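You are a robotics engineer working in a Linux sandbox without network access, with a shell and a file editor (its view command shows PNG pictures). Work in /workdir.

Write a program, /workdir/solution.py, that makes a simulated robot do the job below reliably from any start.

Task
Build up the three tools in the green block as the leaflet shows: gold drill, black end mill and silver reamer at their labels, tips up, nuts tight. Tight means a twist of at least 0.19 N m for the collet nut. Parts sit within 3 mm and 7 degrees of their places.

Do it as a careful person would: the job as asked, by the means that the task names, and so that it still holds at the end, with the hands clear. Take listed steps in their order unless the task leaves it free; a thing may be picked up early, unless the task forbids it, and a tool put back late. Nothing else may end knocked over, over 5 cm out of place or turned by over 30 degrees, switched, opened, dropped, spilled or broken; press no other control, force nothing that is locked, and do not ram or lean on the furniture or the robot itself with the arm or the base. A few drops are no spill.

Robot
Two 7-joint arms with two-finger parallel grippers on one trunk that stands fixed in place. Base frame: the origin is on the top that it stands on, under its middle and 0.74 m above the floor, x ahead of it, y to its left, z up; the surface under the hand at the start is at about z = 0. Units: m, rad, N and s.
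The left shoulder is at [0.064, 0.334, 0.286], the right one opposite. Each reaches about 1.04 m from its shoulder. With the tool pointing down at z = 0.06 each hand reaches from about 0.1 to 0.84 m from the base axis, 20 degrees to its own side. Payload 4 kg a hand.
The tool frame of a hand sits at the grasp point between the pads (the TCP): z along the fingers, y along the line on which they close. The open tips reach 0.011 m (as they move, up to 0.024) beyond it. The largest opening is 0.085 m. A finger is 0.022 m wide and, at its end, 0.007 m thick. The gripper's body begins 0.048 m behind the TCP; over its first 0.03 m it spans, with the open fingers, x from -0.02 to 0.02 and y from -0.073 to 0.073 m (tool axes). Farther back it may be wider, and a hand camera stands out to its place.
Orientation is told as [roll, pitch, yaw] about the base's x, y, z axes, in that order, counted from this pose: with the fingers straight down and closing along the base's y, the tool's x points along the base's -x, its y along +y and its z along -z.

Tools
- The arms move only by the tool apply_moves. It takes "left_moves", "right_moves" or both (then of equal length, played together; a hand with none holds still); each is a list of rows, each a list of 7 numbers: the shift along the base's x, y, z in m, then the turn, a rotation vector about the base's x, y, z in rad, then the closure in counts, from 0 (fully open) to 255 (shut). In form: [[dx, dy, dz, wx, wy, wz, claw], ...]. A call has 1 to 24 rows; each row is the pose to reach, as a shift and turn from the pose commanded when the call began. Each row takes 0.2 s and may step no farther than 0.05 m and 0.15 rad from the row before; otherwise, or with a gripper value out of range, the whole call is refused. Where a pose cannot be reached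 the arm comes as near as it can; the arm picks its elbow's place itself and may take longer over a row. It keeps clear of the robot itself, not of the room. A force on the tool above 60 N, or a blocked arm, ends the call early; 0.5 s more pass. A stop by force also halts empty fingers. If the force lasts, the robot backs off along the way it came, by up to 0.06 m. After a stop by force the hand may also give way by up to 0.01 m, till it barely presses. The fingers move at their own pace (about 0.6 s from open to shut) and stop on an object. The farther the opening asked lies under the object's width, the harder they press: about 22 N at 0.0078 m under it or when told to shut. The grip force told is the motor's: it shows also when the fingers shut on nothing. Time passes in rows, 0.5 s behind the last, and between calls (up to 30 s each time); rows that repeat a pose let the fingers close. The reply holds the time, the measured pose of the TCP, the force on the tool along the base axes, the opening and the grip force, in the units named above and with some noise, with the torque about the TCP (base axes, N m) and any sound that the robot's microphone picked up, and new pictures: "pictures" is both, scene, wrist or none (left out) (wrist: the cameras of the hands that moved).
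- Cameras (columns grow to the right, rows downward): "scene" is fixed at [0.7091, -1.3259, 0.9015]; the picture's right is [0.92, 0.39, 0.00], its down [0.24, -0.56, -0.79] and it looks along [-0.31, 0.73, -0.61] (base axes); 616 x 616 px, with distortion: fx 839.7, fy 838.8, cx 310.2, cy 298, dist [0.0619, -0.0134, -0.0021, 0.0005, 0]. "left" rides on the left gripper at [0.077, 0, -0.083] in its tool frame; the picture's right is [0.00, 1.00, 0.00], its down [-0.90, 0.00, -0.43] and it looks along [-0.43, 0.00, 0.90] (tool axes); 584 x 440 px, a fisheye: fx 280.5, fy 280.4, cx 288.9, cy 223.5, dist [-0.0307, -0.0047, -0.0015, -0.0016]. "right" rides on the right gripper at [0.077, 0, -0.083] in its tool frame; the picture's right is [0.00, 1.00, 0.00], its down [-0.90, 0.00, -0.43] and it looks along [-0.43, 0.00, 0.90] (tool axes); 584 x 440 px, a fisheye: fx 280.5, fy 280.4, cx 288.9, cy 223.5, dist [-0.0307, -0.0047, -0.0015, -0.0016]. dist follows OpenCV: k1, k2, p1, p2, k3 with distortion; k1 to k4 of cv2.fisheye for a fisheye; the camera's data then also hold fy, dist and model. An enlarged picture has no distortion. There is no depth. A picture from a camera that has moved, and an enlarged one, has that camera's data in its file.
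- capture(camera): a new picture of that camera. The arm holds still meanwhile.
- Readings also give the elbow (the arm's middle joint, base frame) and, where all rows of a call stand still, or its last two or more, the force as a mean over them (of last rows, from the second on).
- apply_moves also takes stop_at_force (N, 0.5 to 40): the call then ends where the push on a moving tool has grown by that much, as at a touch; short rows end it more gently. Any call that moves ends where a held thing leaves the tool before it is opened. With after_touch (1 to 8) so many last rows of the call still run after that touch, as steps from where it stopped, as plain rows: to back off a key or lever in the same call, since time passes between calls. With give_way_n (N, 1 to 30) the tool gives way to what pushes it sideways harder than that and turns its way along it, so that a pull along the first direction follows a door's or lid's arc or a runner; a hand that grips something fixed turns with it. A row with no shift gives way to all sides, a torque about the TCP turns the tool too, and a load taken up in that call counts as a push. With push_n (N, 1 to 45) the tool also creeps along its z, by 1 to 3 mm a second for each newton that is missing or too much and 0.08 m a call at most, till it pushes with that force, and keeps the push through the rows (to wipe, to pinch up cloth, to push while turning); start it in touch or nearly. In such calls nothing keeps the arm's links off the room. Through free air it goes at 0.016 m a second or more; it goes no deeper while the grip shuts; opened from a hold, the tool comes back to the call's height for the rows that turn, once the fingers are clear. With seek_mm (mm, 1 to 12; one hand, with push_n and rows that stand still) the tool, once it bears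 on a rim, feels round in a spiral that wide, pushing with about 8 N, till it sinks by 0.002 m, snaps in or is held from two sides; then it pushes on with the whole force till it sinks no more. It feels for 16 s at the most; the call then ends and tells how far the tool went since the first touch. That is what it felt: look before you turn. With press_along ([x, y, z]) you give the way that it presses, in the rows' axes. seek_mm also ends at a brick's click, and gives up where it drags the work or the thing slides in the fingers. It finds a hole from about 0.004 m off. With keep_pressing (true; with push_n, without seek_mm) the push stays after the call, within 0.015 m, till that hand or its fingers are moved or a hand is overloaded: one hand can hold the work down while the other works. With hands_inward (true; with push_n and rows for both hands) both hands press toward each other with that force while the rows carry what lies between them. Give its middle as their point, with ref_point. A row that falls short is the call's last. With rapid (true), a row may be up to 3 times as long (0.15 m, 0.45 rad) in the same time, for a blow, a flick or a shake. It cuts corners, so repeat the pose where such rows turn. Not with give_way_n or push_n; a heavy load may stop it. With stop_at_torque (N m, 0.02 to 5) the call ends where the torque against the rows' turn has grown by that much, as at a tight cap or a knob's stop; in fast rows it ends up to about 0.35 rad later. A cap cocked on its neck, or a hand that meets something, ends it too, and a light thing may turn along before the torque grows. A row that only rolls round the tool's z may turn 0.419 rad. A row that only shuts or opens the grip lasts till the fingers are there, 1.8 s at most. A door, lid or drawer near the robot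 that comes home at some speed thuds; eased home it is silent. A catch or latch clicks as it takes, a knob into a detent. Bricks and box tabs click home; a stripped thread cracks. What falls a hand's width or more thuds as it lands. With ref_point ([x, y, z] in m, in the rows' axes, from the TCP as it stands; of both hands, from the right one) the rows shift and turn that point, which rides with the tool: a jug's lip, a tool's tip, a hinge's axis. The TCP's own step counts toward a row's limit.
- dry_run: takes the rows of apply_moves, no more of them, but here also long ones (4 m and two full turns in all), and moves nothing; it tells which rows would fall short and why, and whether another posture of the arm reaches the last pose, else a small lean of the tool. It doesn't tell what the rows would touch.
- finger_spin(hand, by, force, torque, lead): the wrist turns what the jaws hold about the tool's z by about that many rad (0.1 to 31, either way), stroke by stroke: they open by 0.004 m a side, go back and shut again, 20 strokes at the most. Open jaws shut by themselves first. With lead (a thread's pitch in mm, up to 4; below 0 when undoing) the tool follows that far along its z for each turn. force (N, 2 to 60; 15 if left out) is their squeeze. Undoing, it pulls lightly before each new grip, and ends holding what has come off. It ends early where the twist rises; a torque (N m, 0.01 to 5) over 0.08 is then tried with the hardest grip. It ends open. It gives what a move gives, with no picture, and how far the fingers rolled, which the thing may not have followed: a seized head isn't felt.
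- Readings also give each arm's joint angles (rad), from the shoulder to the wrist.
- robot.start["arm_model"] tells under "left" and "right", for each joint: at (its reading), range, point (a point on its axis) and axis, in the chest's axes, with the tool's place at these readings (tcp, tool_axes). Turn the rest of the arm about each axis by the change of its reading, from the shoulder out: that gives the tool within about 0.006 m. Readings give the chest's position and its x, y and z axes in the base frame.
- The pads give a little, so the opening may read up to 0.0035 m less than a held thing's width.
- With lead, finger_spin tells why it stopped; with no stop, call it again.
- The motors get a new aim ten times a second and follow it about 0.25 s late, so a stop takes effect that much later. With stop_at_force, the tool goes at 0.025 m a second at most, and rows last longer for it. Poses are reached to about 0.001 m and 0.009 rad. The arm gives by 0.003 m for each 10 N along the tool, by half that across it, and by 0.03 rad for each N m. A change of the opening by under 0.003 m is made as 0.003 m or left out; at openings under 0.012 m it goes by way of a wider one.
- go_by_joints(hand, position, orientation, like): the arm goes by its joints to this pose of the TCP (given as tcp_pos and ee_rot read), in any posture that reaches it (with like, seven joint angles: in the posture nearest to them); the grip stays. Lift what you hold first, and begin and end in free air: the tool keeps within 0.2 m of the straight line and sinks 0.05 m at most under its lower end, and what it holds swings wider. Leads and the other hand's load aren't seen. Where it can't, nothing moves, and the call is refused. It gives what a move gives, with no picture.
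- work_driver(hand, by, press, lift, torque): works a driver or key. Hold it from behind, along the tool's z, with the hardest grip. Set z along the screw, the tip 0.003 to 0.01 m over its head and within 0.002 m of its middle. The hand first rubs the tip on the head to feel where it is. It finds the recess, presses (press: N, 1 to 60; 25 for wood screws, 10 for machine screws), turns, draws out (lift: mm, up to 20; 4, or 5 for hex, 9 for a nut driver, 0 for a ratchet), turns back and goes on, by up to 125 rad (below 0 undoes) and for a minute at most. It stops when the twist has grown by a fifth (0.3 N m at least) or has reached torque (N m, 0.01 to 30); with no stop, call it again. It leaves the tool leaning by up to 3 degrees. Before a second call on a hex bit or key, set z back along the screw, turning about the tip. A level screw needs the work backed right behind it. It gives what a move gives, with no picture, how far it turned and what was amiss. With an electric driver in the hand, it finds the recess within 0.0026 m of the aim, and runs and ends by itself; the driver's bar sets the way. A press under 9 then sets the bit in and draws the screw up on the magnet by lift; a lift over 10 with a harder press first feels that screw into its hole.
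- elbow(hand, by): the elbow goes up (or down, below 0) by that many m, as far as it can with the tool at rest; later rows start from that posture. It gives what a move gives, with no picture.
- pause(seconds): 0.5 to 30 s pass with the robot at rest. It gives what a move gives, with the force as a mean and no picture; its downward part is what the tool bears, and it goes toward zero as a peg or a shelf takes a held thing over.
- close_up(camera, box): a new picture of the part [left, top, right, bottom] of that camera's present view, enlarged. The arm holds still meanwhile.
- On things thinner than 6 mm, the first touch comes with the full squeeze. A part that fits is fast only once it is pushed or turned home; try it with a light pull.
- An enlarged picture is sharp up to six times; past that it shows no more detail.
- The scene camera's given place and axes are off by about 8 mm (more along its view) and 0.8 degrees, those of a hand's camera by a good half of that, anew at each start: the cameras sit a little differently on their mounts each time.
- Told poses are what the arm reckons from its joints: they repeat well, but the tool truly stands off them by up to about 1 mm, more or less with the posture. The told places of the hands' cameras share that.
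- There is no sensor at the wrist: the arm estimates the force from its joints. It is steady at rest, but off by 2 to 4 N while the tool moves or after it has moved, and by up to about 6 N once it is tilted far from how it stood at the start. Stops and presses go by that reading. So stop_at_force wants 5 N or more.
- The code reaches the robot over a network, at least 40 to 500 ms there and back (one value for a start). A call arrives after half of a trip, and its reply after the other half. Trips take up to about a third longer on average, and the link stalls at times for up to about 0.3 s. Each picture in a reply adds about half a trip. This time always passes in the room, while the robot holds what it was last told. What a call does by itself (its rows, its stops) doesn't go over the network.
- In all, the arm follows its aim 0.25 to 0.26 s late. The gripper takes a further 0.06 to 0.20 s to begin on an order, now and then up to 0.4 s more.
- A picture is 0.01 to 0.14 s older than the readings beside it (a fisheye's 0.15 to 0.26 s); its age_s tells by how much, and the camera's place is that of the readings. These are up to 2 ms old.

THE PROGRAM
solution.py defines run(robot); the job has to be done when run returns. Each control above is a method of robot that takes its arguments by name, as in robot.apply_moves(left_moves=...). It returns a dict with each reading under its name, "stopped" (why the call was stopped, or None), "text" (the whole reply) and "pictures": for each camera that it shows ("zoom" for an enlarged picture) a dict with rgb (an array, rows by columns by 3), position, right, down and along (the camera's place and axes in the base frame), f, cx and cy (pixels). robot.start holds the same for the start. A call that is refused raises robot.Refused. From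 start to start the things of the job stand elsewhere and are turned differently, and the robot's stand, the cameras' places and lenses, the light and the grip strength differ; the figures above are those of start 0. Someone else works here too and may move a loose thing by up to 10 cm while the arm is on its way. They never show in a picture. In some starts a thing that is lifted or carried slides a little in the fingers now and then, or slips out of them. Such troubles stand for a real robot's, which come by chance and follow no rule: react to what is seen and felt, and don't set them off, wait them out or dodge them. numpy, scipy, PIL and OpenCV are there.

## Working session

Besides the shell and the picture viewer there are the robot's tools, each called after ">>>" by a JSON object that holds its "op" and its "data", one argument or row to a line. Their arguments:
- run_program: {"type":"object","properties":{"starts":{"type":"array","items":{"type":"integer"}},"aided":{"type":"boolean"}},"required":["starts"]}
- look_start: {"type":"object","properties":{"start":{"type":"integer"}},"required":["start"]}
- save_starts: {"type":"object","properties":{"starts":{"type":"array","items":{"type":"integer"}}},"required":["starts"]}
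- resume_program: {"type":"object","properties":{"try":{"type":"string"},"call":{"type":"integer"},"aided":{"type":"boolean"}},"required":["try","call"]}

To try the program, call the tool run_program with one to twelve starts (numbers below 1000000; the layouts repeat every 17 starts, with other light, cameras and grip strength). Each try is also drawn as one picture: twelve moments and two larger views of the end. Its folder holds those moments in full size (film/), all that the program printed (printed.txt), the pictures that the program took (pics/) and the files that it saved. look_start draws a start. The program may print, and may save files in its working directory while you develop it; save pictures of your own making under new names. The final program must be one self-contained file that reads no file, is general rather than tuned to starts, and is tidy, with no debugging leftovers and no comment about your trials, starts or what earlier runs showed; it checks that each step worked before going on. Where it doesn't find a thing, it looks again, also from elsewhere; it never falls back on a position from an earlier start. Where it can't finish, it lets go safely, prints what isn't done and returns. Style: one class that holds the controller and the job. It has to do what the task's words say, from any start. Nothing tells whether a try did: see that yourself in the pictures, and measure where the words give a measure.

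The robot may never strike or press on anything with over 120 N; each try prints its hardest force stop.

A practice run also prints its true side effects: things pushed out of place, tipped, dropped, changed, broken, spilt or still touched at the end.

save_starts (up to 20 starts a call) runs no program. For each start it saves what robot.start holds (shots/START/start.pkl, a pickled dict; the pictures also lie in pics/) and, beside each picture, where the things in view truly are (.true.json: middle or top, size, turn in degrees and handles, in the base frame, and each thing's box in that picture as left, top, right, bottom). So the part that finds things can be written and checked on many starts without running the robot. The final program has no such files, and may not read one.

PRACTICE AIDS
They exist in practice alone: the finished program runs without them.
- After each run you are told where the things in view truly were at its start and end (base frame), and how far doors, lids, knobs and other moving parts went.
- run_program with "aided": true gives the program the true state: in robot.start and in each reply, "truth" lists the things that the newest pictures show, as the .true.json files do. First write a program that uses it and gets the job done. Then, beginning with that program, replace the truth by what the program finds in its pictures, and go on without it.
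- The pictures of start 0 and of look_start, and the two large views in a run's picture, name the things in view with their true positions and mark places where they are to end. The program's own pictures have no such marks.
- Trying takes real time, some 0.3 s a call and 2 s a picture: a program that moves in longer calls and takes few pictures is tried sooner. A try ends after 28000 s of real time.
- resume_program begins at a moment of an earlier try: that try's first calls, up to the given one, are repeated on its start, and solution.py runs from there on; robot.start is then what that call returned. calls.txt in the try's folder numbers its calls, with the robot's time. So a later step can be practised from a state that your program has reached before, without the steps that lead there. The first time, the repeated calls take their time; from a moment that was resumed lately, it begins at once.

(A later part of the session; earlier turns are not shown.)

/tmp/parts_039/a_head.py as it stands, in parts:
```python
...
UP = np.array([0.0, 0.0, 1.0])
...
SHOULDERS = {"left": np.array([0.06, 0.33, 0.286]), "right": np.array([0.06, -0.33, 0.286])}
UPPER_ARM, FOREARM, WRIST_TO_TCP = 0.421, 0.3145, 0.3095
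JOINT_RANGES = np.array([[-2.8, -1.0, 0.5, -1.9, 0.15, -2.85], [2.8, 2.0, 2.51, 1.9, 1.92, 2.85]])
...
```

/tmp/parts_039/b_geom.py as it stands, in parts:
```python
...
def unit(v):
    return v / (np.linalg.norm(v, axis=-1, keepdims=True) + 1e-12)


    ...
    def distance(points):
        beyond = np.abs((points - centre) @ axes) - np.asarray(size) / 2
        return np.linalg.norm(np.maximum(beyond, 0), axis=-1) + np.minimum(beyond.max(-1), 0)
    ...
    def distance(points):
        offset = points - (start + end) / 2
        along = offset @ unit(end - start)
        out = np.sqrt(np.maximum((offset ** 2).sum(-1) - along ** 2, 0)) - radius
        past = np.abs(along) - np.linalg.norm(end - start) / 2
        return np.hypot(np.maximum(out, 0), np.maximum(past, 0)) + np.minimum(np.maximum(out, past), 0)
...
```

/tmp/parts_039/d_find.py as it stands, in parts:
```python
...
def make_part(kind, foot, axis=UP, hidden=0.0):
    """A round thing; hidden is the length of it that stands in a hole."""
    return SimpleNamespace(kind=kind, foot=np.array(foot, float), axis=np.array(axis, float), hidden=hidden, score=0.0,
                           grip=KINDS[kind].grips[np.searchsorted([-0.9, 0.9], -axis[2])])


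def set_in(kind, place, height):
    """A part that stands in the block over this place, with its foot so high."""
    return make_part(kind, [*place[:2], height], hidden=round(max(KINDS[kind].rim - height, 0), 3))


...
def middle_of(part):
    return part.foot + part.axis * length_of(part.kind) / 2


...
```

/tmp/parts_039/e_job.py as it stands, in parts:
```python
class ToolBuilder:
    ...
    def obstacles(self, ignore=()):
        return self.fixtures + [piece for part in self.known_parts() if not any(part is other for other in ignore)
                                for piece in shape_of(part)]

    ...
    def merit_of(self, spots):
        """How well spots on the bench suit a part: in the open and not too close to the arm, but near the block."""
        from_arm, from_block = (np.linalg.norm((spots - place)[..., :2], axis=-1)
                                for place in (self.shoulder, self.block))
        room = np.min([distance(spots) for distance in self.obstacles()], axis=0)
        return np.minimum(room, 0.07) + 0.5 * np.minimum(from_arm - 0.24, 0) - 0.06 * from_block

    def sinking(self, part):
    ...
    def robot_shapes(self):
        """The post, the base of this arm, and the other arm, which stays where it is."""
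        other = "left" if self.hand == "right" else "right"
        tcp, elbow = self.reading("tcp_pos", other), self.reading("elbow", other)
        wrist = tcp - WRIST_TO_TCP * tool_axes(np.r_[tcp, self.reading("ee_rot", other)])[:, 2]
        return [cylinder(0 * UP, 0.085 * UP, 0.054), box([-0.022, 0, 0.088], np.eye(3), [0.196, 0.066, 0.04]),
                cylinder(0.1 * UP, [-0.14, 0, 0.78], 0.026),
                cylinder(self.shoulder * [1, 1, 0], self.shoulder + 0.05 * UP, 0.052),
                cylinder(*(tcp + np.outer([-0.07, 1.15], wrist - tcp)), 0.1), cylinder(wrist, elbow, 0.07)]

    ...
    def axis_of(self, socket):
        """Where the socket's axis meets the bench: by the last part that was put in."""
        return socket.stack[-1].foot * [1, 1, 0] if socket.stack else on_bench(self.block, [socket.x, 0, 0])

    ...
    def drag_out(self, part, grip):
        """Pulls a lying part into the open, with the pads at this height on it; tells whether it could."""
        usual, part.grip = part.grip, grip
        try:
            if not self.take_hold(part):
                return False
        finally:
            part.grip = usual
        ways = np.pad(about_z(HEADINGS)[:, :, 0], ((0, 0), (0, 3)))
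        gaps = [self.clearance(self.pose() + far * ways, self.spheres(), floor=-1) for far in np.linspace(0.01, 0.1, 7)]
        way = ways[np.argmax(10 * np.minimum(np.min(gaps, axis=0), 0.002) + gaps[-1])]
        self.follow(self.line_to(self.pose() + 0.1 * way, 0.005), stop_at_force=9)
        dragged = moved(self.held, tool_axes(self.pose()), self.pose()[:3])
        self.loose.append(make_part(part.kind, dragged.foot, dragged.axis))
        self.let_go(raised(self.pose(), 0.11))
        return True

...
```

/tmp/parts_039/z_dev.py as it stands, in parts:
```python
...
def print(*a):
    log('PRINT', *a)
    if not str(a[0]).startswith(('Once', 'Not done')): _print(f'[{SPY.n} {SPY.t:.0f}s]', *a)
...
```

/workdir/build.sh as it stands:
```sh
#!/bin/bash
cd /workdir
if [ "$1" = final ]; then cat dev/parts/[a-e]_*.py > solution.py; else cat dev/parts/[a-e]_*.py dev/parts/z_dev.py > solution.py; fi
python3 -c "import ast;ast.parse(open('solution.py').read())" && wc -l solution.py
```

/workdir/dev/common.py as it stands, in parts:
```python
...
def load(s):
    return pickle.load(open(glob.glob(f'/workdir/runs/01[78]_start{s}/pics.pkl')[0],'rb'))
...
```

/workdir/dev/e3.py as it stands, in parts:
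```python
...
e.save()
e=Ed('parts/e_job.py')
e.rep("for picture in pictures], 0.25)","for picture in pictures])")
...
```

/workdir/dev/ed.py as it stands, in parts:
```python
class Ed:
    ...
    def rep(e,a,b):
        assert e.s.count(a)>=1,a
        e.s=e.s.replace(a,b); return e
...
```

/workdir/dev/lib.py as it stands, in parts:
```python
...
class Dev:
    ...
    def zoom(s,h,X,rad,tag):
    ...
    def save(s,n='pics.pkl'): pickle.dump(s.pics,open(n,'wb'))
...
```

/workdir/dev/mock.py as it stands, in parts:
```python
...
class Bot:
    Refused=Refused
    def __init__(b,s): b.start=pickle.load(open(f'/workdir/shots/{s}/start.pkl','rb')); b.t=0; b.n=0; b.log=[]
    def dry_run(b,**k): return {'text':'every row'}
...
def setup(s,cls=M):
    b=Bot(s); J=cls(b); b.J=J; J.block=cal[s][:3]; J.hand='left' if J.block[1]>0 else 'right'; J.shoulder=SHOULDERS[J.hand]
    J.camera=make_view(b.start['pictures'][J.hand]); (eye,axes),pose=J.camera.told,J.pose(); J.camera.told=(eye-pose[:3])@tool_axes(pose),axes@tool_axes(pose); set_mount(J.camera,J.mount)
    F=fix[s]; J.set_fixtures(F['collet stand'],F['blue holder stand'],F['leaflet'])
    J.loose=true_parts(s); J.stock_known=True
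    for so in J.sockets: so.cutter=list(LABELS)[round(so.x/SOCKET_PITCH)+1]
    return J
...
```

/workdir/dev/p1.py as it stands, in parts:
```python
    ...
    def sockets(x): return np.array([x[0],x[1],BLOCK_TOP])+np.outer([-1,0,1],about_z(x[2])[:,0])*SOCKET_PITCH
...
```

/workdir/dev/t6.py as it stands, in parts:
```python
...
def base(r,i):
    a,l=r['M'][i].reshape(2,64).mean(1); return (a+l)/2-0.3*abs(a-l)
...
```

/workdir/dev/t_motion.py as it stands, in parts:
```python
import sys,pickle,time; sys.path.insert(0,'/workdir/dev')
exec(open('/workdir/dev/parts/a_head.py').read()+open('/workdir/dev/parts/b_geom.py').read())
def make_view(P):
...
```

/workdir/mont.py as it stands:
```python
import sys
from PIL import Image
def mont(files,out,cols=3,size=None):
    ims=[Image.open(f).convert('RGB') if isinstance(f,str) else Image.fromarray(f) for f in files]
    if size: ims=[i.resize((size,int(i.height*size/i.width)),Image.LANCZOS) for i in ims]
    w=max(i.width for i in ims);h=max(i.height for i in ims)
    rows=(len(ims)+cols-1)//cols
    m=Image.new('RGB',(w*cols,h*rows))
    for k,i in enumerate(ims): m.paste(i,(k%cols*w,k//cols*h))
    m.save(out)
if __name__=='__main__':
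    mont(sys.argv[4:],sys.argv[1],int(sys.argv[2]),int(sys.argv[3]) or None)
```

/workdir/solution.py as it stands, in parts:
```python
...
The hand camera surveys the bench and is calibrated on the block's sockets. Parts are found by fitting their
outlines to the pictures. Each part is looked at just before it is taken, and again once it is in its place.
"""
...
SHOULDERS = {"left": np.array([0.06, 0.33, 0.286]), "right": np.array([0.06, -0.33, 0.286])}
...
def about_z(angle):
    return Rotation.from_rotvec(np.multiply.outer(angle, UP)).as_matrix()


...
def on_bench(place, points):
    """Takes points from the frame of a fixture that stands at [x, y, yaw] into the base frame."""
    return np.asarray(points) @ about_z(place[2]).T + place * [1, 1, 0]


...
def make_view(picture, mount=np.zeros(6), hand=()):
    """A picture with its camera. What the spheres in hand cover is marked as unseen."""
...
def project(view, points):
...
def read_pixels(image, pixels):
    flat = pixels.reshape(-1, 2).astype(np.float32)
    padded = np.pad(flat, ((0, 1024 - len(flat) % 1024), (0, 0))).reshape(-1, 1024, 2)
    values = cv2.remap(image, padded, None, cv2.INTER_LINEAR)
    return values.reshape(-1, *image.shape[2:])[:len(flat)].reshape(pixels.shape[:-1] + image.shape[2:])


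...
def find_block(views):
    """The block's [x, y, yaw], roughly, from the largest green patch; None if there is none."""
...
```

View /tmp/m134.png

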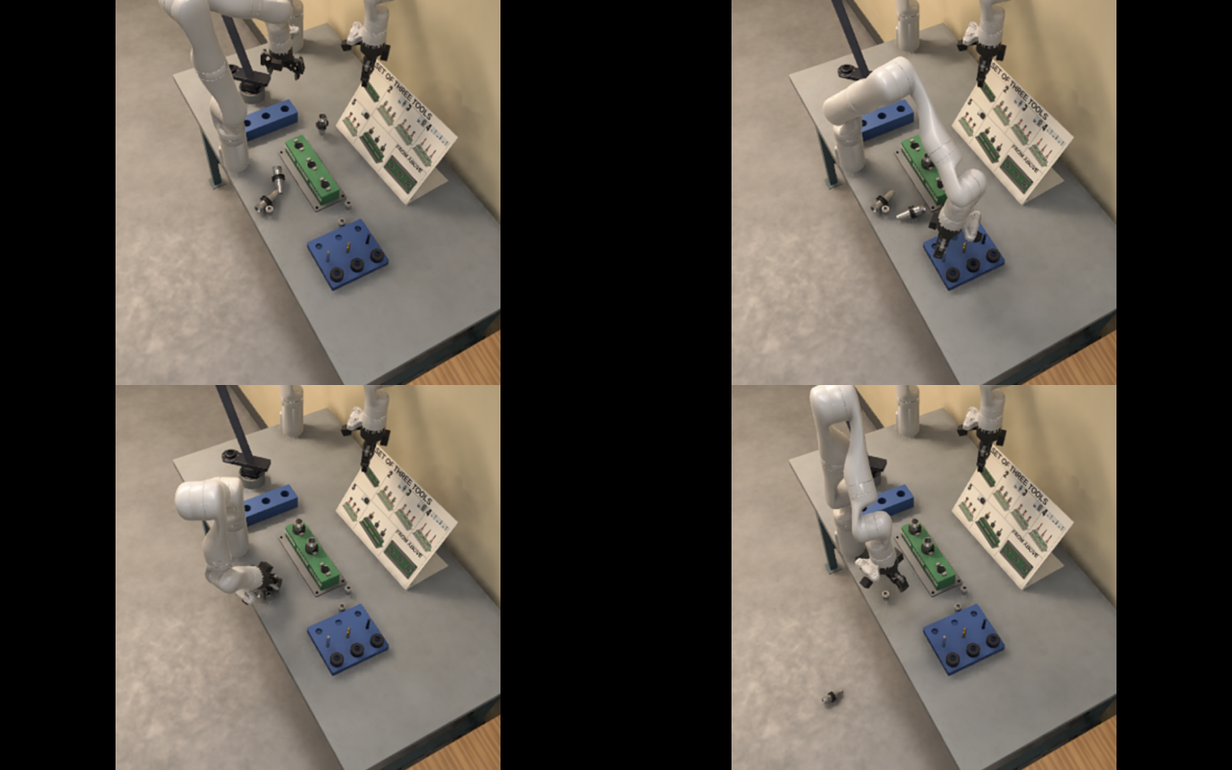

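```bash
cd /workdir/runs/039_start134; ls pics | grep png | awk -F_ '$1>=352 && $1<=412' | tr '\n' ' '; python3 - <<'E'
import json,glob
for f in sorted(glob.glob('pics/*.json')):
    n=int(f[5:8])
    if 326<=n<=400:
        j=json.load(open(f)); print(f, j['position'], j['along'])
E
```

```text
352_zoom.png 354_zoom.png 356_zoom.png 358_zoom.png 360_zoom.png 363_zoom.png 365_zoom.png 367_zoom.png 369_zoom.png 372_zoom.png 374_zoom.png 380_zoom.png 391_zoom.png 397_right.png 399_right.png 401_right.png 403_right.png 406_right.png 408_right.png 410_right.png 412_right.png pics/326_zoom.json [0.1964, -0.5378, 0.1329] [0.3698, 0.8951, -0.249]
pics/334_right.json [0.6304, -0.5281, 0.3491] [-0.0692, 0.0721, -0.995]
pics/336_right.json [0.6084, -0.6608, 0.349] [0.1325, 0.2315, -0.9638]
pics/338_right.json [0.3772, -0.601, 0.3493] [0.2352, 0.1355, -0.9624]
pics/340_right.json [0.4654, -0.3533, 0.3493] [-0.2265, 0.1363, -0.9645]
pics/343_right.json [0.2818, -0.3525, 0.3492] [-0.1003, 0.0004, -0.995]
pics/345_right.json [0.2913, -0.1532, 0.3487] [-0.0675, -0.2584, -0.9637]
pics/347_right.json [0.0419, -0.1618, 0.349] [0.2592, -0.0673, -0.9635]
pics/349_right.json [0.1411, 0.0088, 0.3488] [0.0689, -0.2596, -0.9633]
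pics/352_zoom.json [0.3345, -0.4755, 0.2173] [-0.5568, -0.1501, -0.8169]
pics/354_zoom.json [0.5568, -0.3342, 0.2177] [-0.4054, -0.4127, -0.8157]
pics/356_zoom.json [0.5688, -0.4273, 0.217] [-0.5028, -0.289, -0.8147]
pics/358_zoom.json [0.6986, -0.5458, 0.1985] [-0.563, -0.1507, -0.8126]
pics/360_zoom.json [0.5975, -0.6652, 0.199] [-0.58, -0.0022, -0.8147]
pics/363_zoom.json [0.6498, -0.6143, 0.1994] [-0.5791, -0.0009, -0.8153]
pics/365_zoom.json [0.5563, -0.6233, 0.2101] [-0.5784, -0.0012, -0.8157]
pics/367_zoom.json [0.6584, -0.5037, 0.2045] [-0.5617, -0.1516, -0.8133]
pics/369_zoom.json [0.606, -0.5538, 0.2081] [-0.5605, -0.1505, -0.8144]
pics/372_zoom.json [0.3076, -0.4484, 0.2127] [-0.5608, -0.1521, -0.8139]
pics/374_zoom.json [0.2919, -0.5318, 0.2237] [-0.4096, 0.4107, -0.8145]
pics/380_zoom.json [0.1929, -0.5403, 0.1538] [0.36, 0.8383, -0.4094]
pics/391_zoom.json [0.0773, -0.5968, 0.1511] [0.3638, 0.8368, -0.4093]
pics/397_right.json [0.6521, -0.5066, 0.3492] [-0.0721, 0.0665, -0.9952]
pics/399_right.json [0.6525, -0.5842, 0.3491] [0.0257, 0.0933, -0.9953]
```

```bash
cd /workdir/runs/039_start134/pics; python3 /workdir/mont.py /tmp/m134.png 3 450 326_zoom.png 338_right.png 372_zoom.png 374_zoom.png 380_zoom.png 391_zoom.png
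```

```text
(no output)
```

View /tmp/m134.png

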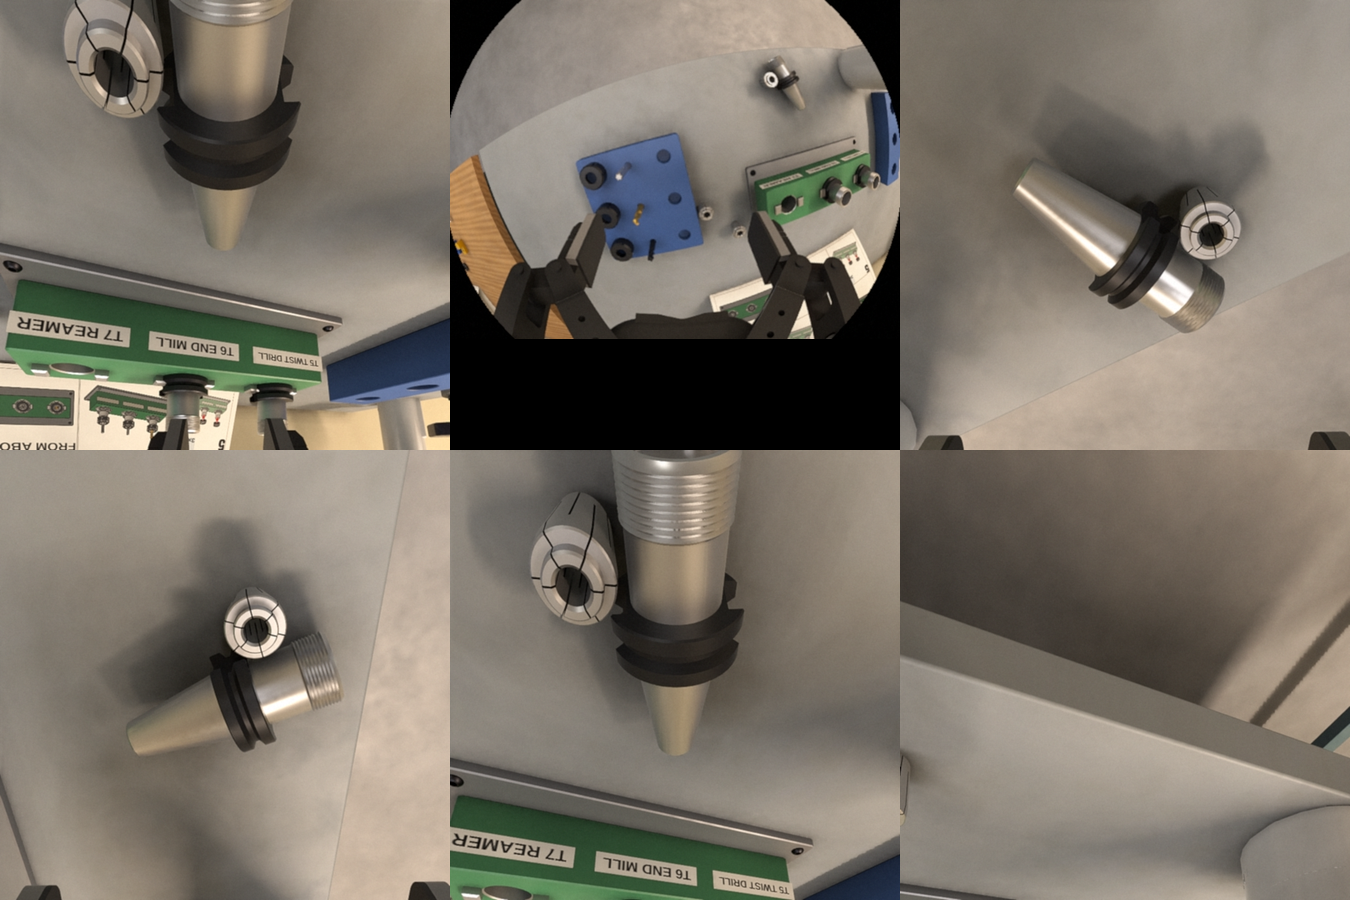

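```bash
cd /workdir; ls shots | tr '\n' ' '; ls shots/0 shots/0/pics; cat > dev/edge.py <<'E'
import sys,pickle,json,glob
sys.path.insert(0,'/workdir')
from solution import *
ims=[]
for s in range(17):
    S=pickle.load(open(f'/workdir/shots/{s}/start.pkl','rb'))
    views=[make_view(p) for p in S['pictures'].values()]
    block=find_block(views); hand='left' if block[1]>0 else 'right'
    v=make_view(S['pictures']['scene'])
    ys,xs=np.meshgrid(np.arange(0.5,-0.45,-0.005),np.arange(-0.95,0.95,0.005),indexing='ij')
    P=on_bench(block,np.stack([xs,ys,0*xs],-1))
    im=read_pixels(v.rgb,project(v,P)).copy()
    sh=(SHOULDERS[hand]-block)[:2]@about_z(block[2])[:2,:2]
    r=int((0.5-sh[1])/0.005); im[r,::4]=(255,0,0); im[r+10,::2]=(255,255,0)
    cv2.putText(im,f'{s} {hand} {sh[1]:.3f} {np.degrees(block[2]):.0f}',(3,14),0,.5,(255,0,0),1)
    ims.append(im)
ims+= [0*ims[0]]*3
Image.fromarray(np.vstack([np.hstack(ims[i:i+4]) for i in range(0,20,4)])).save('/tmp/edge.png')
E
python3 dev/edge.py
```

```text
0 1 10 11 12 13 14 15 16 17 18 19 2 20 21 22 23 24 25 26 27 28 29 3 30 31 32 33 4 5 6 7 8 9 shots/0:
pics
start.pkl

shots/0/pics:
000_left.json
000_left.png
000_left.true.json
000_right.json
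000_right.png
000_right.true.json
000_scene.json
000_scene.png
000_scene.true.json
```

View /tmp/edge.png

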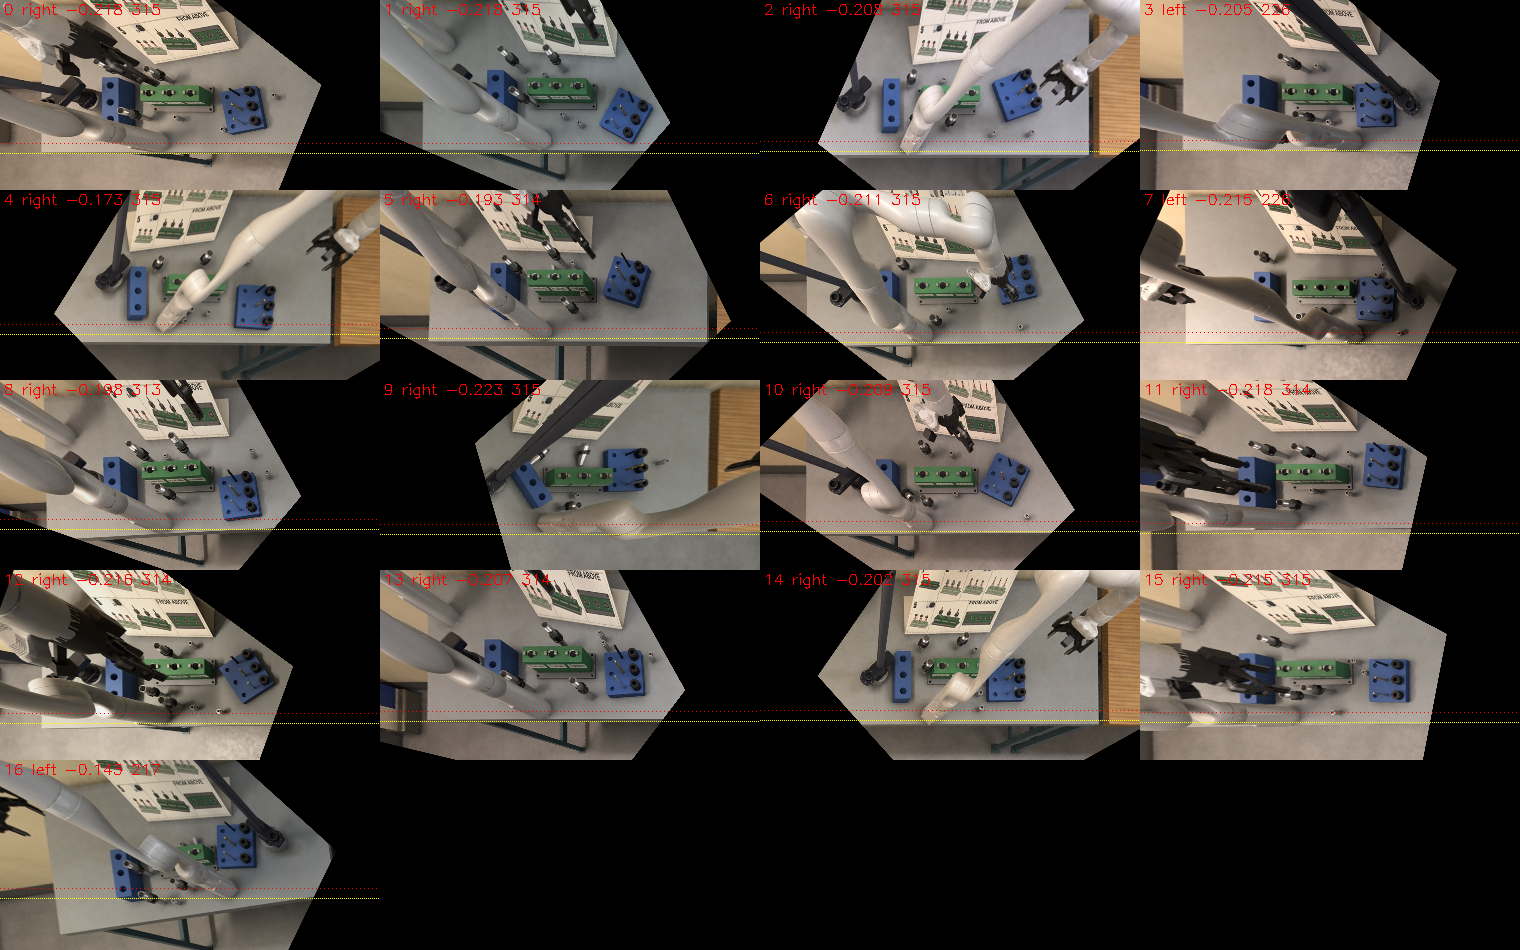

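```bash
cd /workdir/dev; cat mc.py; sed -n 1,200p mock.py | cut -c1-220
```

```text
from mock import *
def scene(seed):
    r=np.random.default_rng(seed); s=STARTS[seed%len(STARTS)]; J=setup(s); level=int(r.integers(4)); done=int(r.integers(3))
    for L in range(level+1):
        for so in J.sockets[:3 if L<level else done]:
            k=J.due(so); p=next(p for p in J.loose if p.kind==k); J.loose=[q for q in J.loose if q is not p]; so.stack.append(set_in(k,J.axis_of(so),KINDS[k].seat)); so.tight=L==3
    so=J.sockets[done]; k=J.due(so); p=next(p for p in J.loose if p.kind==k); J.loose=[q for q in J.loose if q is not p]
    J.lost=p; R=KINDS[k].rests
    W={'chuck':[.1,.65,.2,.05],'collet':[.1,.8,.1],'nut':[.4,.3,.3]}.get(k,[0,0,1])
    edge=on_bench(J.block,[0,-.26,0]); nrm=about_z(J.block[2])[:,1]
    while 1:
        tilt,h=R[r.choice(len(R),p=W)]; start=p.foot+r.uniform(0,1)*(J.axis_of(so)-p.foot); way=about_z(r.uniform(0,7))[:,0]
        z=max([0]+[sz[2] for pl,sz in J.slabs if slab(pl,sz)(start*[1,1,0]+.001*UP)<0])
        if z>.03 and r.uniform()<.8: continue
        head=np.cross(way,UP)*r.choice([-1,1]); ax=head*np.sin(tilt)+UP*np.cos(tilt); last=None
        for d in np.arange(0,r.exponential(.05)+.001,.002):
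            mid=(start+d*way)*[1,1,0]; z=min(z,max([0]+[sz[2] for pl,sz in J.slabs if slab(pl,sz)(mid+.001*UP)<0]))
            q=make_part(k,mid+(z+h)*UP-ax*length_of(k)/2,ax); S=spheres_of(q)
            if min(f(S[:,:3]).min() for f in J.obstacles())<0.0015:
                if last is not None or d==0: break
            else: last=q
        if last is not None and (middle_of(last)-edge)@nrm>0: break
    last.score=1; J.loose.append(last); J.lost=None
    # the other parts of this kind are not of interest
    for q in J.loose[:-1]:
        if q.kind==k: q.spare=True
    return J,so,last,s
def trial(seed):
    J,so,p,s=scene(seed); n=len(so.stack); k=p.kind; J.note=J.note2=''; t0=time.time()
    J.loose=[q for q in J.loose if not getattr(q,'spare',0)]
    gap=min(f(spheres_of(p)[:,:3]+.004*UP*0).min() for f in J.obstacles([p]))-.003
    head=f'{seed} L{s} {k} tilt {np.degrees(np.arccos(p.axis[2])):.0f} at {((middle_of(p)-J.block*[1,1,0])@about_z(J.block[2])).round(3)} gap {1e3*gap:.0f}'
    for i in range(12):
        try: J.install(so)
        except (RuntimeError,Refused) as e: return False,head+f' FAIL {e} {J.note}'
        if len(so.stack)>n: return True,head+f' ok steps {i+1} cpu {time.time()-t0:.0f}'
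    return False,head+' LOOP '+J.note[:300]
if __name__=='__main__':
    for seed in eval(sys.argv[1]): print(trial(seed)[1],flush=True)
"""kinematic mock: planner feasibility"""
from common import *
import json
LOOK=int(os.environ.get("LOOK",0))
cal=pickle.load(open('cal.pkl','rb')); fix=pickle.load(open('fix.pkl','rb'))
HEAD={(4,'chuck'):[-135],(5,'collet'):[40],(16,'collet'):[-44],(10,'chuck'):[-93]}
def head(s,t):
    if s==9: return -2 if t['yaw']==85 else 44
    return HEAD[s,NAME[t['name']]][0]
def true_parts(s):
    P=[]
    for t in truths(load(s)):
        if t['name'] not in NAME: continue
        k=NAME[t['name']]; tilt=np.radians(t['tilt']); ax=about_z(np.radians(head(s,t)))@[np.sin(tilt),0,np.cos(tilt)] if t['tilt']>5 else UP
        c=np.array(t['centre'])
        c[2]=min(KINDS[k].rests,key=lambda r:abs(r[0]-tilt))[1]+(0.024 if c[2]>.03 and k!='chuck' else 0)
        p=make_part(k,c-ax*length_of(k)/2,ax,0.018 if k in LABELS else 0.)
        p.score=1; P.append(p)
    return P
class Refused(Exception): pass
class Bot:
    Refused=Refused
    def __init__(b,s): b.start=pickle.load(open(f'/workdir/shots/{s}/start.pkl','rb')); b.t=0; b.n=0; b.log=[]
    def dry_run(b,**k): return {'text':'every row'}
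    def elbow(b,**k): return {}
    def go_by_joints(b,hand,position,orientation,like):
        b.t+=2.5; b.n+=1; b.g=getattr(b,'g',0)+1
        return {hand+'_tcp_pos':position,hand+'_ee_rot':orientation,'stopped':None}
    def apply_moves(b,**k):
        J=b.J; rows=np.array(k[J.hand+'_moves']); p=J.pose(); assert 1<=len(rows)<=24
        st=np.diff(rows[:,:3],axis=0,prepend=[[0,0,0]]); R=Rotation.from_rotvec(np.vstack([[0,0,0],rows[:,3:6]])); dr=(R[1:]*R[:-1].inv())
        rv=dr.as_rotvec(); z=tool_axes(p)[:,2]; roll=np.linalg.norm(np.cross(rv,z),axis=1)<1e-3
        if np.linalg.norm(st,axis=1).max()>.05 or (dr.magnitude()>np.where(k.get('rapid',0),.45,np.where(roll,.419,.15))).any(): raise Refused(f'step {np.linalg.norm(st,axis=1).max()} {dr.magnitude().max()}')
        A=R[-1].as_matrix()@tool_axes(p); e=Rotation.from_matrix(A@FINGERS_DOWN).as_euler('xyz')
        b.t+=.2*len(rows)+.7+(np.linalg.norm(st,axis=1).sum()/.025 if 'stop_at_force' in k else 0); b.n+=1
        w=FULL_OPENING-rows[-1,6]*METRES_PER_COUNT
        if rows[-1,6]>250: w=J.mockw
        return {J.hand+'_tcp_pos':p[:3]+rows[-1,:3],J.hand+'_ee_rot':e,J.hand+'_gripper_width':w,'stopped':None,J.hand+'_torque':[0,0,0.3*(rows[-1,6]>250)]}
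import common
common.refine=lambda part,*a,**k: SimpleNamespace(**dict(vars(part),score=1))
common.outline_match=lambda *a: 1
common.certainty=lambda *a,**k: 1
class M(ToolBuilder):
    def close_up(J,point,r):
        px,d=J.pixel_of(point)
        if not(20<px[0]<564 and 20<px[1]<420): print('      out of view',px)
        return None
    def sighting(J,name,socket,h):
        p=make_part(name,J.axis_of(socket)+(KINDS[name].seat if len(socket.stack)<4 else .102)*UP); p.score=1; return p,[None]
    def take_hold(J,part,socket=None):
        J.mockw=width_of(part)
        if not super().take_hold(part,socket): return False
        P=J.taken_from
        J.note+=' '+f'{part.kind} at {middle_of(part)[:2].round(2)} tilt {np.degrees(np.arccos(part.axis[2])):.0f} rp {np.degrees(P[3:5]).round()} lean {np.degrees(np.arctan2(J.held.axis[0],-J.held.axis[2])):.0f} gap {1e
        return True
    def come_round(J,socket,part,*a):
        J.mockw=width_of(part); st=super().come_round(socket,part,*a); J.note2+=f' stroke lean {np.degrees(st[0,4]):.0f} n {len(st)}'; return st
    def set_down(J,s):
        super().set_down(s); J.note+=f' -> down {middle_of(J.loose[-1]).round(2)} rp {np.degrees(J.pose()[3:5]).round()}'
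    def drag_out(J,c,g):
        r=super().drag_out(c,g); J.note+=f' -> drag {r} {middle_of(J.loose[-1]).round(2)}'; return r
    def push_out(J,p,far):
        J.mockw=0; real=J.follow; P=[]
        J.follow=lambda path,**o: (P.append(path[-1]),real(path,**o))[1]
        try: r=super().push_out(p,far)
        finally: del J.follow
        if r:
            d=(P[-2]-P[-3])[:3]*.85; m=middle_of(p); z0=max([0]+[sz[2] for pl,sz in J.slabs if slab(pl,sz)(m*[1,1,0]+.001*UP)<0]); z1=max([0]+[sz[2] for pl,sz in J.slabs if slab(pl,sz)((m+d)*[1,1,0]+.001*UP)<0])
            J.loose.append(make_part(p.kind,p.foot+d+(z1-z0)*UP,p.axis)); J.stock_known=True
        J.note+=f' -> push {r} {((middle_of(J.loose[-1])-J.block*[1,1,0])@about_z(J.block[2])).round(3)}'; return r
    def place(J,s):
        super().place(s)
        if not s.stack: J.unseated=make_part('chuck',J.axis_of(s)+.022*UP)
    def come_over(J,socket):
        if not super().come_over(socket): return False
        r=J.placings(J.held,socket,J.pose()[5:])[0]
        J.note2=f" drop {1e3*(moved(J.held,tool_axes(r[0]),r[0,:3]).foot[2]-KINDS[J.held.kind].seat):.1f} room {room_of(joints_of(J.shoulder,r[0])):.3f}"
        return True
def setup(s,cls=M):
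    b=Bot(s); J=cls(b); b.J=J; J.block=cal[s][:3]; J.hand='left' if J.block[1]>0 else 'right'; J.shoulder=SHOULDERS[J.hand]
    J.camera=make_view(b.start['pictures'][J.hand]); (eye,axes),pose=J.camera.told,J.pose(); J.camera.told=(eye-pose[:3])@tool_axes(pose),axes@tool_axes(pose); set_mount(J.camera,J.mount)
    F=fix[s]; J.set_fixtures(F['collet stand'],F['blue holder stand'],F['leaflet'])
    J.loose=true_parts(s); J.stock_known=True
    for so in J.sockets: so.cutter=list(LABELS)[round(so.x/SOCKET_PITCH)+1]
    return J
if __name__=='__main__':
  for s in [int(a) for a in sys.argv[1:]] or STARTS:
    J=setup(s); print('== start',s,J.hand); t0=time.time()
    for p in J.loose*LOOK:
        try: J.look_at(middle_of(p),.06)
        except RuntimeError as e: print('  look',p.kind,p.foot,e)
    print('  looks: sim',round(J.robot.t),'cpu',round(time.time()-t0))
    for k in range(40):
        step=J.next_step()
        if not step: break
        t0=time.time(); s0=J.robot.t; J.note=J.note2=''; so=step.args[0]
        try:
            step(); print(f'  {so.x:+.2f}',J.note,J.note2,f'[sim {J.robot.t-s0:.0f} cpu {time.time()-t0:.1f}]')
        except (RuntimeError,Refused) as e:
            print(f'  {so.x:+.2f} FAIL',J.due(so),e,J.note,J.note2); k=J.due(so)
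            if k: so.stack.append(make_part(k,J.axis_of(so)+KINDS[k].seat*UP))
            else: so.tight=True
            J.held=None; J.stock_known=True; J.back_off()
    print('  total sim',round(J.robot.t),'calls',J.robot.n,'gos',J.robot.g,flush=True)
```

```bash
cd /workdir/dev; cat common.py | head -12; cat > t134.py <<'E'
from mock import *
for dx,dy in ((0,0),(.01,.005),(-.02,.0),(0,-.01)):
    J=setup(15)
    ch=[p for p in J.loose if p.kind=='chuck']; J.loose=[p for p in J.loose if p.kind!='chuck']
    for so in J.sockets[:2]: so.stack.append(set_in('chuck',J.axis_of(so),.014))
    ax=unit(np.array([-0.37,-0.93,0]))*np.sin(1.274)+UP*np.cos(1.274); mid=np.array([0.222+dx,-0.473+dy,.0218])
    p=make_part('chuck',mid-ax*.049,ax); p.score=1; J.loose.append(p); J.note=J.note2=''
    print('at',((mid-J.block*[1,1,0])@about_z(J.block[2])).round(3), J.drag_out(p,0.012), ((middle_of(J.loose[-1])-J.block*[1,1,0])@about_z(J.block[2])).round(3))
E
python3 t134.py
python3 - <<'E'
from ed import Ed
e=Ed('parts/e_job.py')
e.rep('''        """How well spots on the bench suit a part: in the open and not too close to the arm, but near the block."""
''','''        """How well spots on the bench suit a part: in the open and near the block, but neither too close to the arm
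        nor to the bench's edge, which runs along the block just behind the arm's base."""
''')
e.rep('''        room = np.min([distance(spots) for distance in self.obstacles()], axis=0)
        return np.minimum(room, 0.07) + 0.5 * np.minimum(from_arm - 0.24, 0) - 0.06 * from_block
''','''        from_edge = (spots - self.shoulder) @ about_z(self.block[2])[:, 1] + ARM_BASE_RADIUS
        room = np.min([distance(spots) for distance in self.obstacles()], axis=0)
        return (np.minimum(room, 0.07) - 0.06 * from_block
                + 0.5 * np.minimum(from_arm - 0.24, 0) + 5 * np.minimum(from_edge - 0.085, 0))
''')
e.rep('''        way = ways[np.argmax(10 * np.minimum(np.min(gaps, axis=0), 0.002) + gaps[-1])]
''','''        merits = self.merit_of(middle_of(part) + 0.1 * ways[:, :3])
        way = ways[np.argmax(10 * np.minimum(np.min(gaps, axis=0), 0.002) + np.minimum(gaps[-1], 0.07) + merits)]
''')
e.rep("self.shoulder + 0.05 * UP, 0.052)","self.shoulder + 0.05 * UP, ARM_BASE_RADIUS)")
e.save()
Ed('parts/a_head.py').rep("UPPER_ARM, FOREARM, WRIST_TO_TCP = 0.421, 0.3145, 0.3095","ARM_BASE_RADIUS, UPPER_ARM, FOREARM, WRIST_TO_TCP = 0.052, 0.421, 0.3145, 0.3095").save()
E
cd ..; ./build.sh final; cd dev; python3 t134.py
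```

```text
import sys,pickle,time,glob,os; sys.path.insert(0,'/workdir')
from mont import mont
for f in sorted(glob.glob('/workdir/dev/parts/[a-e]_*.py')): exec(compile(open(f).read(),f,'exec'))
np.set_printoptions(precision=4,suppress=True,linewidth=170)
def load(s):
    return pickle.load(open(glob.glob(f'/workdir/runs/01[78]_start{s}/pics.pkl')[0],'rb'))
def view_of(P,mount=np.zeros(6)):
    hand=()
    if 'pose' in P:
        sp=hand_spheres(P.get('width',0.0853)); hand=np.c_[P['pose'][:3]+sp[:,:3]@tool_axes(P['pose']).T,sp[:,3]]
    v=make_view(P,mount,hand); v.tag=P.get('tag'); return v
def truths(Ps):
1618 solution.pyTraceback (most recent call last):
  File "/workdir/dev/t134.py", line 3, in <module>
    J=setup(15)
  File "/workdir/dev/mock.py", line 80, in setup
    b=Bot(s); J=cls(b); b.J=J; J.block=cal[s][:3]; J.hand='left' if J.block[1]>0 else 'right'; J.shoulder=SHOULDERS[J.hand]
                                       ~~~^^^
KeyError: 15
Traceback (most recent call last):
  File "/workdir/dev/t134.py", line 3, in <module>
    J=setup(15)
  File "/workdir/dev/mock.py", line 80, in setup
    b=Bot(s); J=cls(b); b.J=J; J.block=cal[s][:3]; J.hand='left' if J.block[1]>0 else 'right'; J.shoulder=SHOULDERS[J.hand]
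                                       ~~~^^^
KeyError: 15
```

```bash
cd /workdir/dev; python3 - <<'E'
import pickle
c=pickle.load(open('cal.pkl','rb'))
for k,v in c.items(): print(k,v[:3].round(3))
E
sed -i 's/J=setup(15)/J=setup(2); J.loose=[make_part("collet",[.245,-.499,0])]/' t134.py; python3 t134.py; cp parts/e_job.py /tmp/e_new.py; cp /tmp/parts_039/e_job.py parts/e_job.py; echo OLD; python3 t134.py; cp /tmp/e_new.py parts/e_job.py
```

```text
1 [ 0.297 -0.268 -0.786]
2 [ 0.331 -0.304 -0.785]
3 [ 0.296  0.269 -2.355]
4 [ 0.261 -0.305 -0.785]
5 [ 0.297 -0.269 -0.786]
6 [ 0.297 -0.268 -0.784]
7 [ 0.296  0.269 -2.354]
9 [ 0.297 -0.267 -0.784]
10 [ 0.297 -0.269 -0.784]
12 [ 0.297 -0.27  -0.786]
13 [ 0.296 -0.269 -0.785]
16 [ 0.297  0.339 -2.354]
at [ 0.043 -0.196  0.022] True [ 0.125 -0.139  0.022]
at [ 0.046 -0.186  0.022] True [ 0.128 -0.128  0.022]
at [ 0.029 -0.211  0.022] True [ 0.02  -0.111  0.022]
at [ 0.05  -0.204  0.022] True [ 0.132 -0.146  0.022]
OLD
at [ 0.043 -0.196  0.022] True [-0.015 -0.278  0.022]
at [ 0.046 -0.186  0.022] True [-0.024 -0.257  0.022]
at [ 0.029 -0.211  0.022] True [-0.014 -0.301  0.022]
at [ 0.05  -0.204  0.022] True [-0.008 -0.285  0.022]
```

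```bash
cd /workdir/dev; python3 - <<'E'
s=open('mc.py').read()
s=s.replace("        if len(so.stack)>n: return","        if J.loose and (middle_of(J.loose[-1])-on_bench(J.block,[0,-.26,0]))@about_z(J.block[2])[:,1]<.03: return False,head+' EDGE '+J.note\n        if len(so.stack)>n: return")
open('mc.py','w').write(s)
E
(timeout 500 python3 mc.py "range(0,150)" > /tmp/mc_a.txt 2>&1 &) ; timeout 500 python3 mc.py "range(150,300)" > /tmp/mc_b.txt 2>&1; sleep 5; cat /tmp/mc_a.txt /tmp/mc_b.txt | wc -l; grep -h -v " ok " /tmp/mc_a.txt /tmp/mc_b.txt | cut -c1-260
```

```text
123
6 L7 collet tilt 83 at [0.124 0.046 0.019] gap -0 FAIL the collet is out of reach  -> push False [0.124 0.046 0.019] -> push False [0.124 0.046 0.019]
```

```bash
cd /workdir/runs/039_start141; python3 - <<'E'
import json,glob,numpy as np,cv2
from PIL import Image
socks=np.array([[.23,-.202],[.297,-.269],[.364,-.336]])
ims=[]
for f in sorted(glob.glob('pics/*zoom.json')):
    j=json.load(open(f)); p=np.array(j['position']); a=np.array(j['along'])
    q=p+a*(0.095-p[2])/a[2]
    if np.linalg.norm(socks-q[:2],axis=1).min()<0.035 and int(f[5:8])>60:
        im=np.array(Image.open(f[:-4]+'png').convert('RGB').resize((190,190))); cv2.putText(im,f[5:8],(3,14),0,.5,(255,255,0),1); ims.append(im)
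print(len(ims))
ims+=[0*ims[0]]*(-len(ims)%8)
Image.fromarray(np.vstack([np.hstack(ims[i:i+8]) for i in range(0,len(ims),8)])).save('/tmp/m141.png')
E
```

```text
34
```

View /tmp/m141.png

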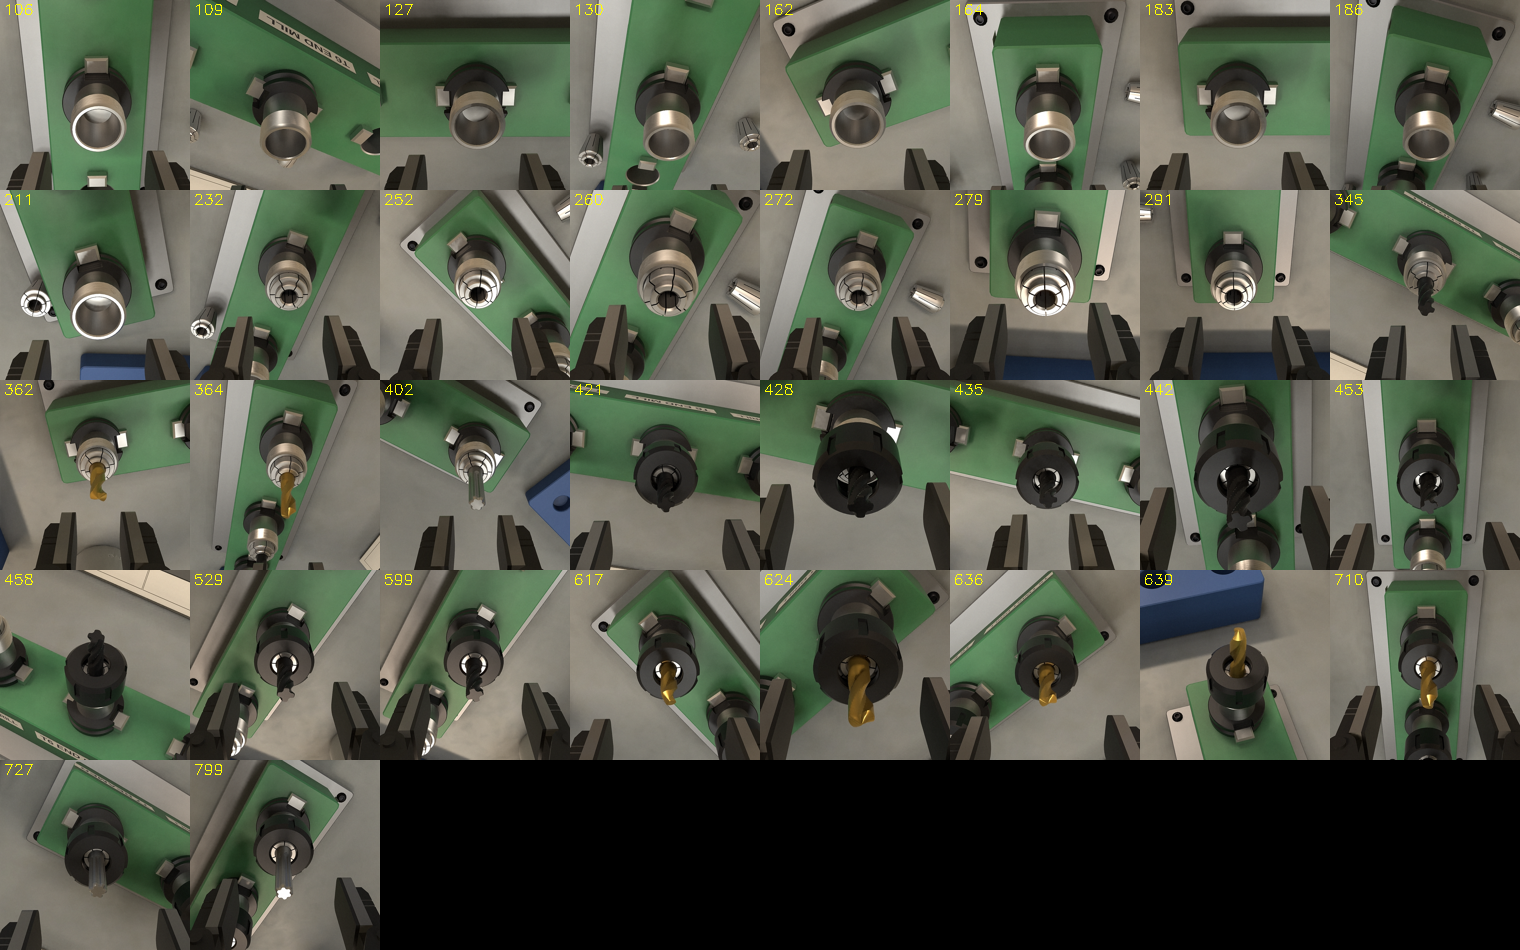

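```bash
cd /workdir; ./build.sh; cat dev/cfg.py; df -h /workdir | tail -1
```

```text
1755 solution.py
KEEP=1
LIMIT=2800
STATES={}
/dev/vda        252G   13G   69G  16% /
```

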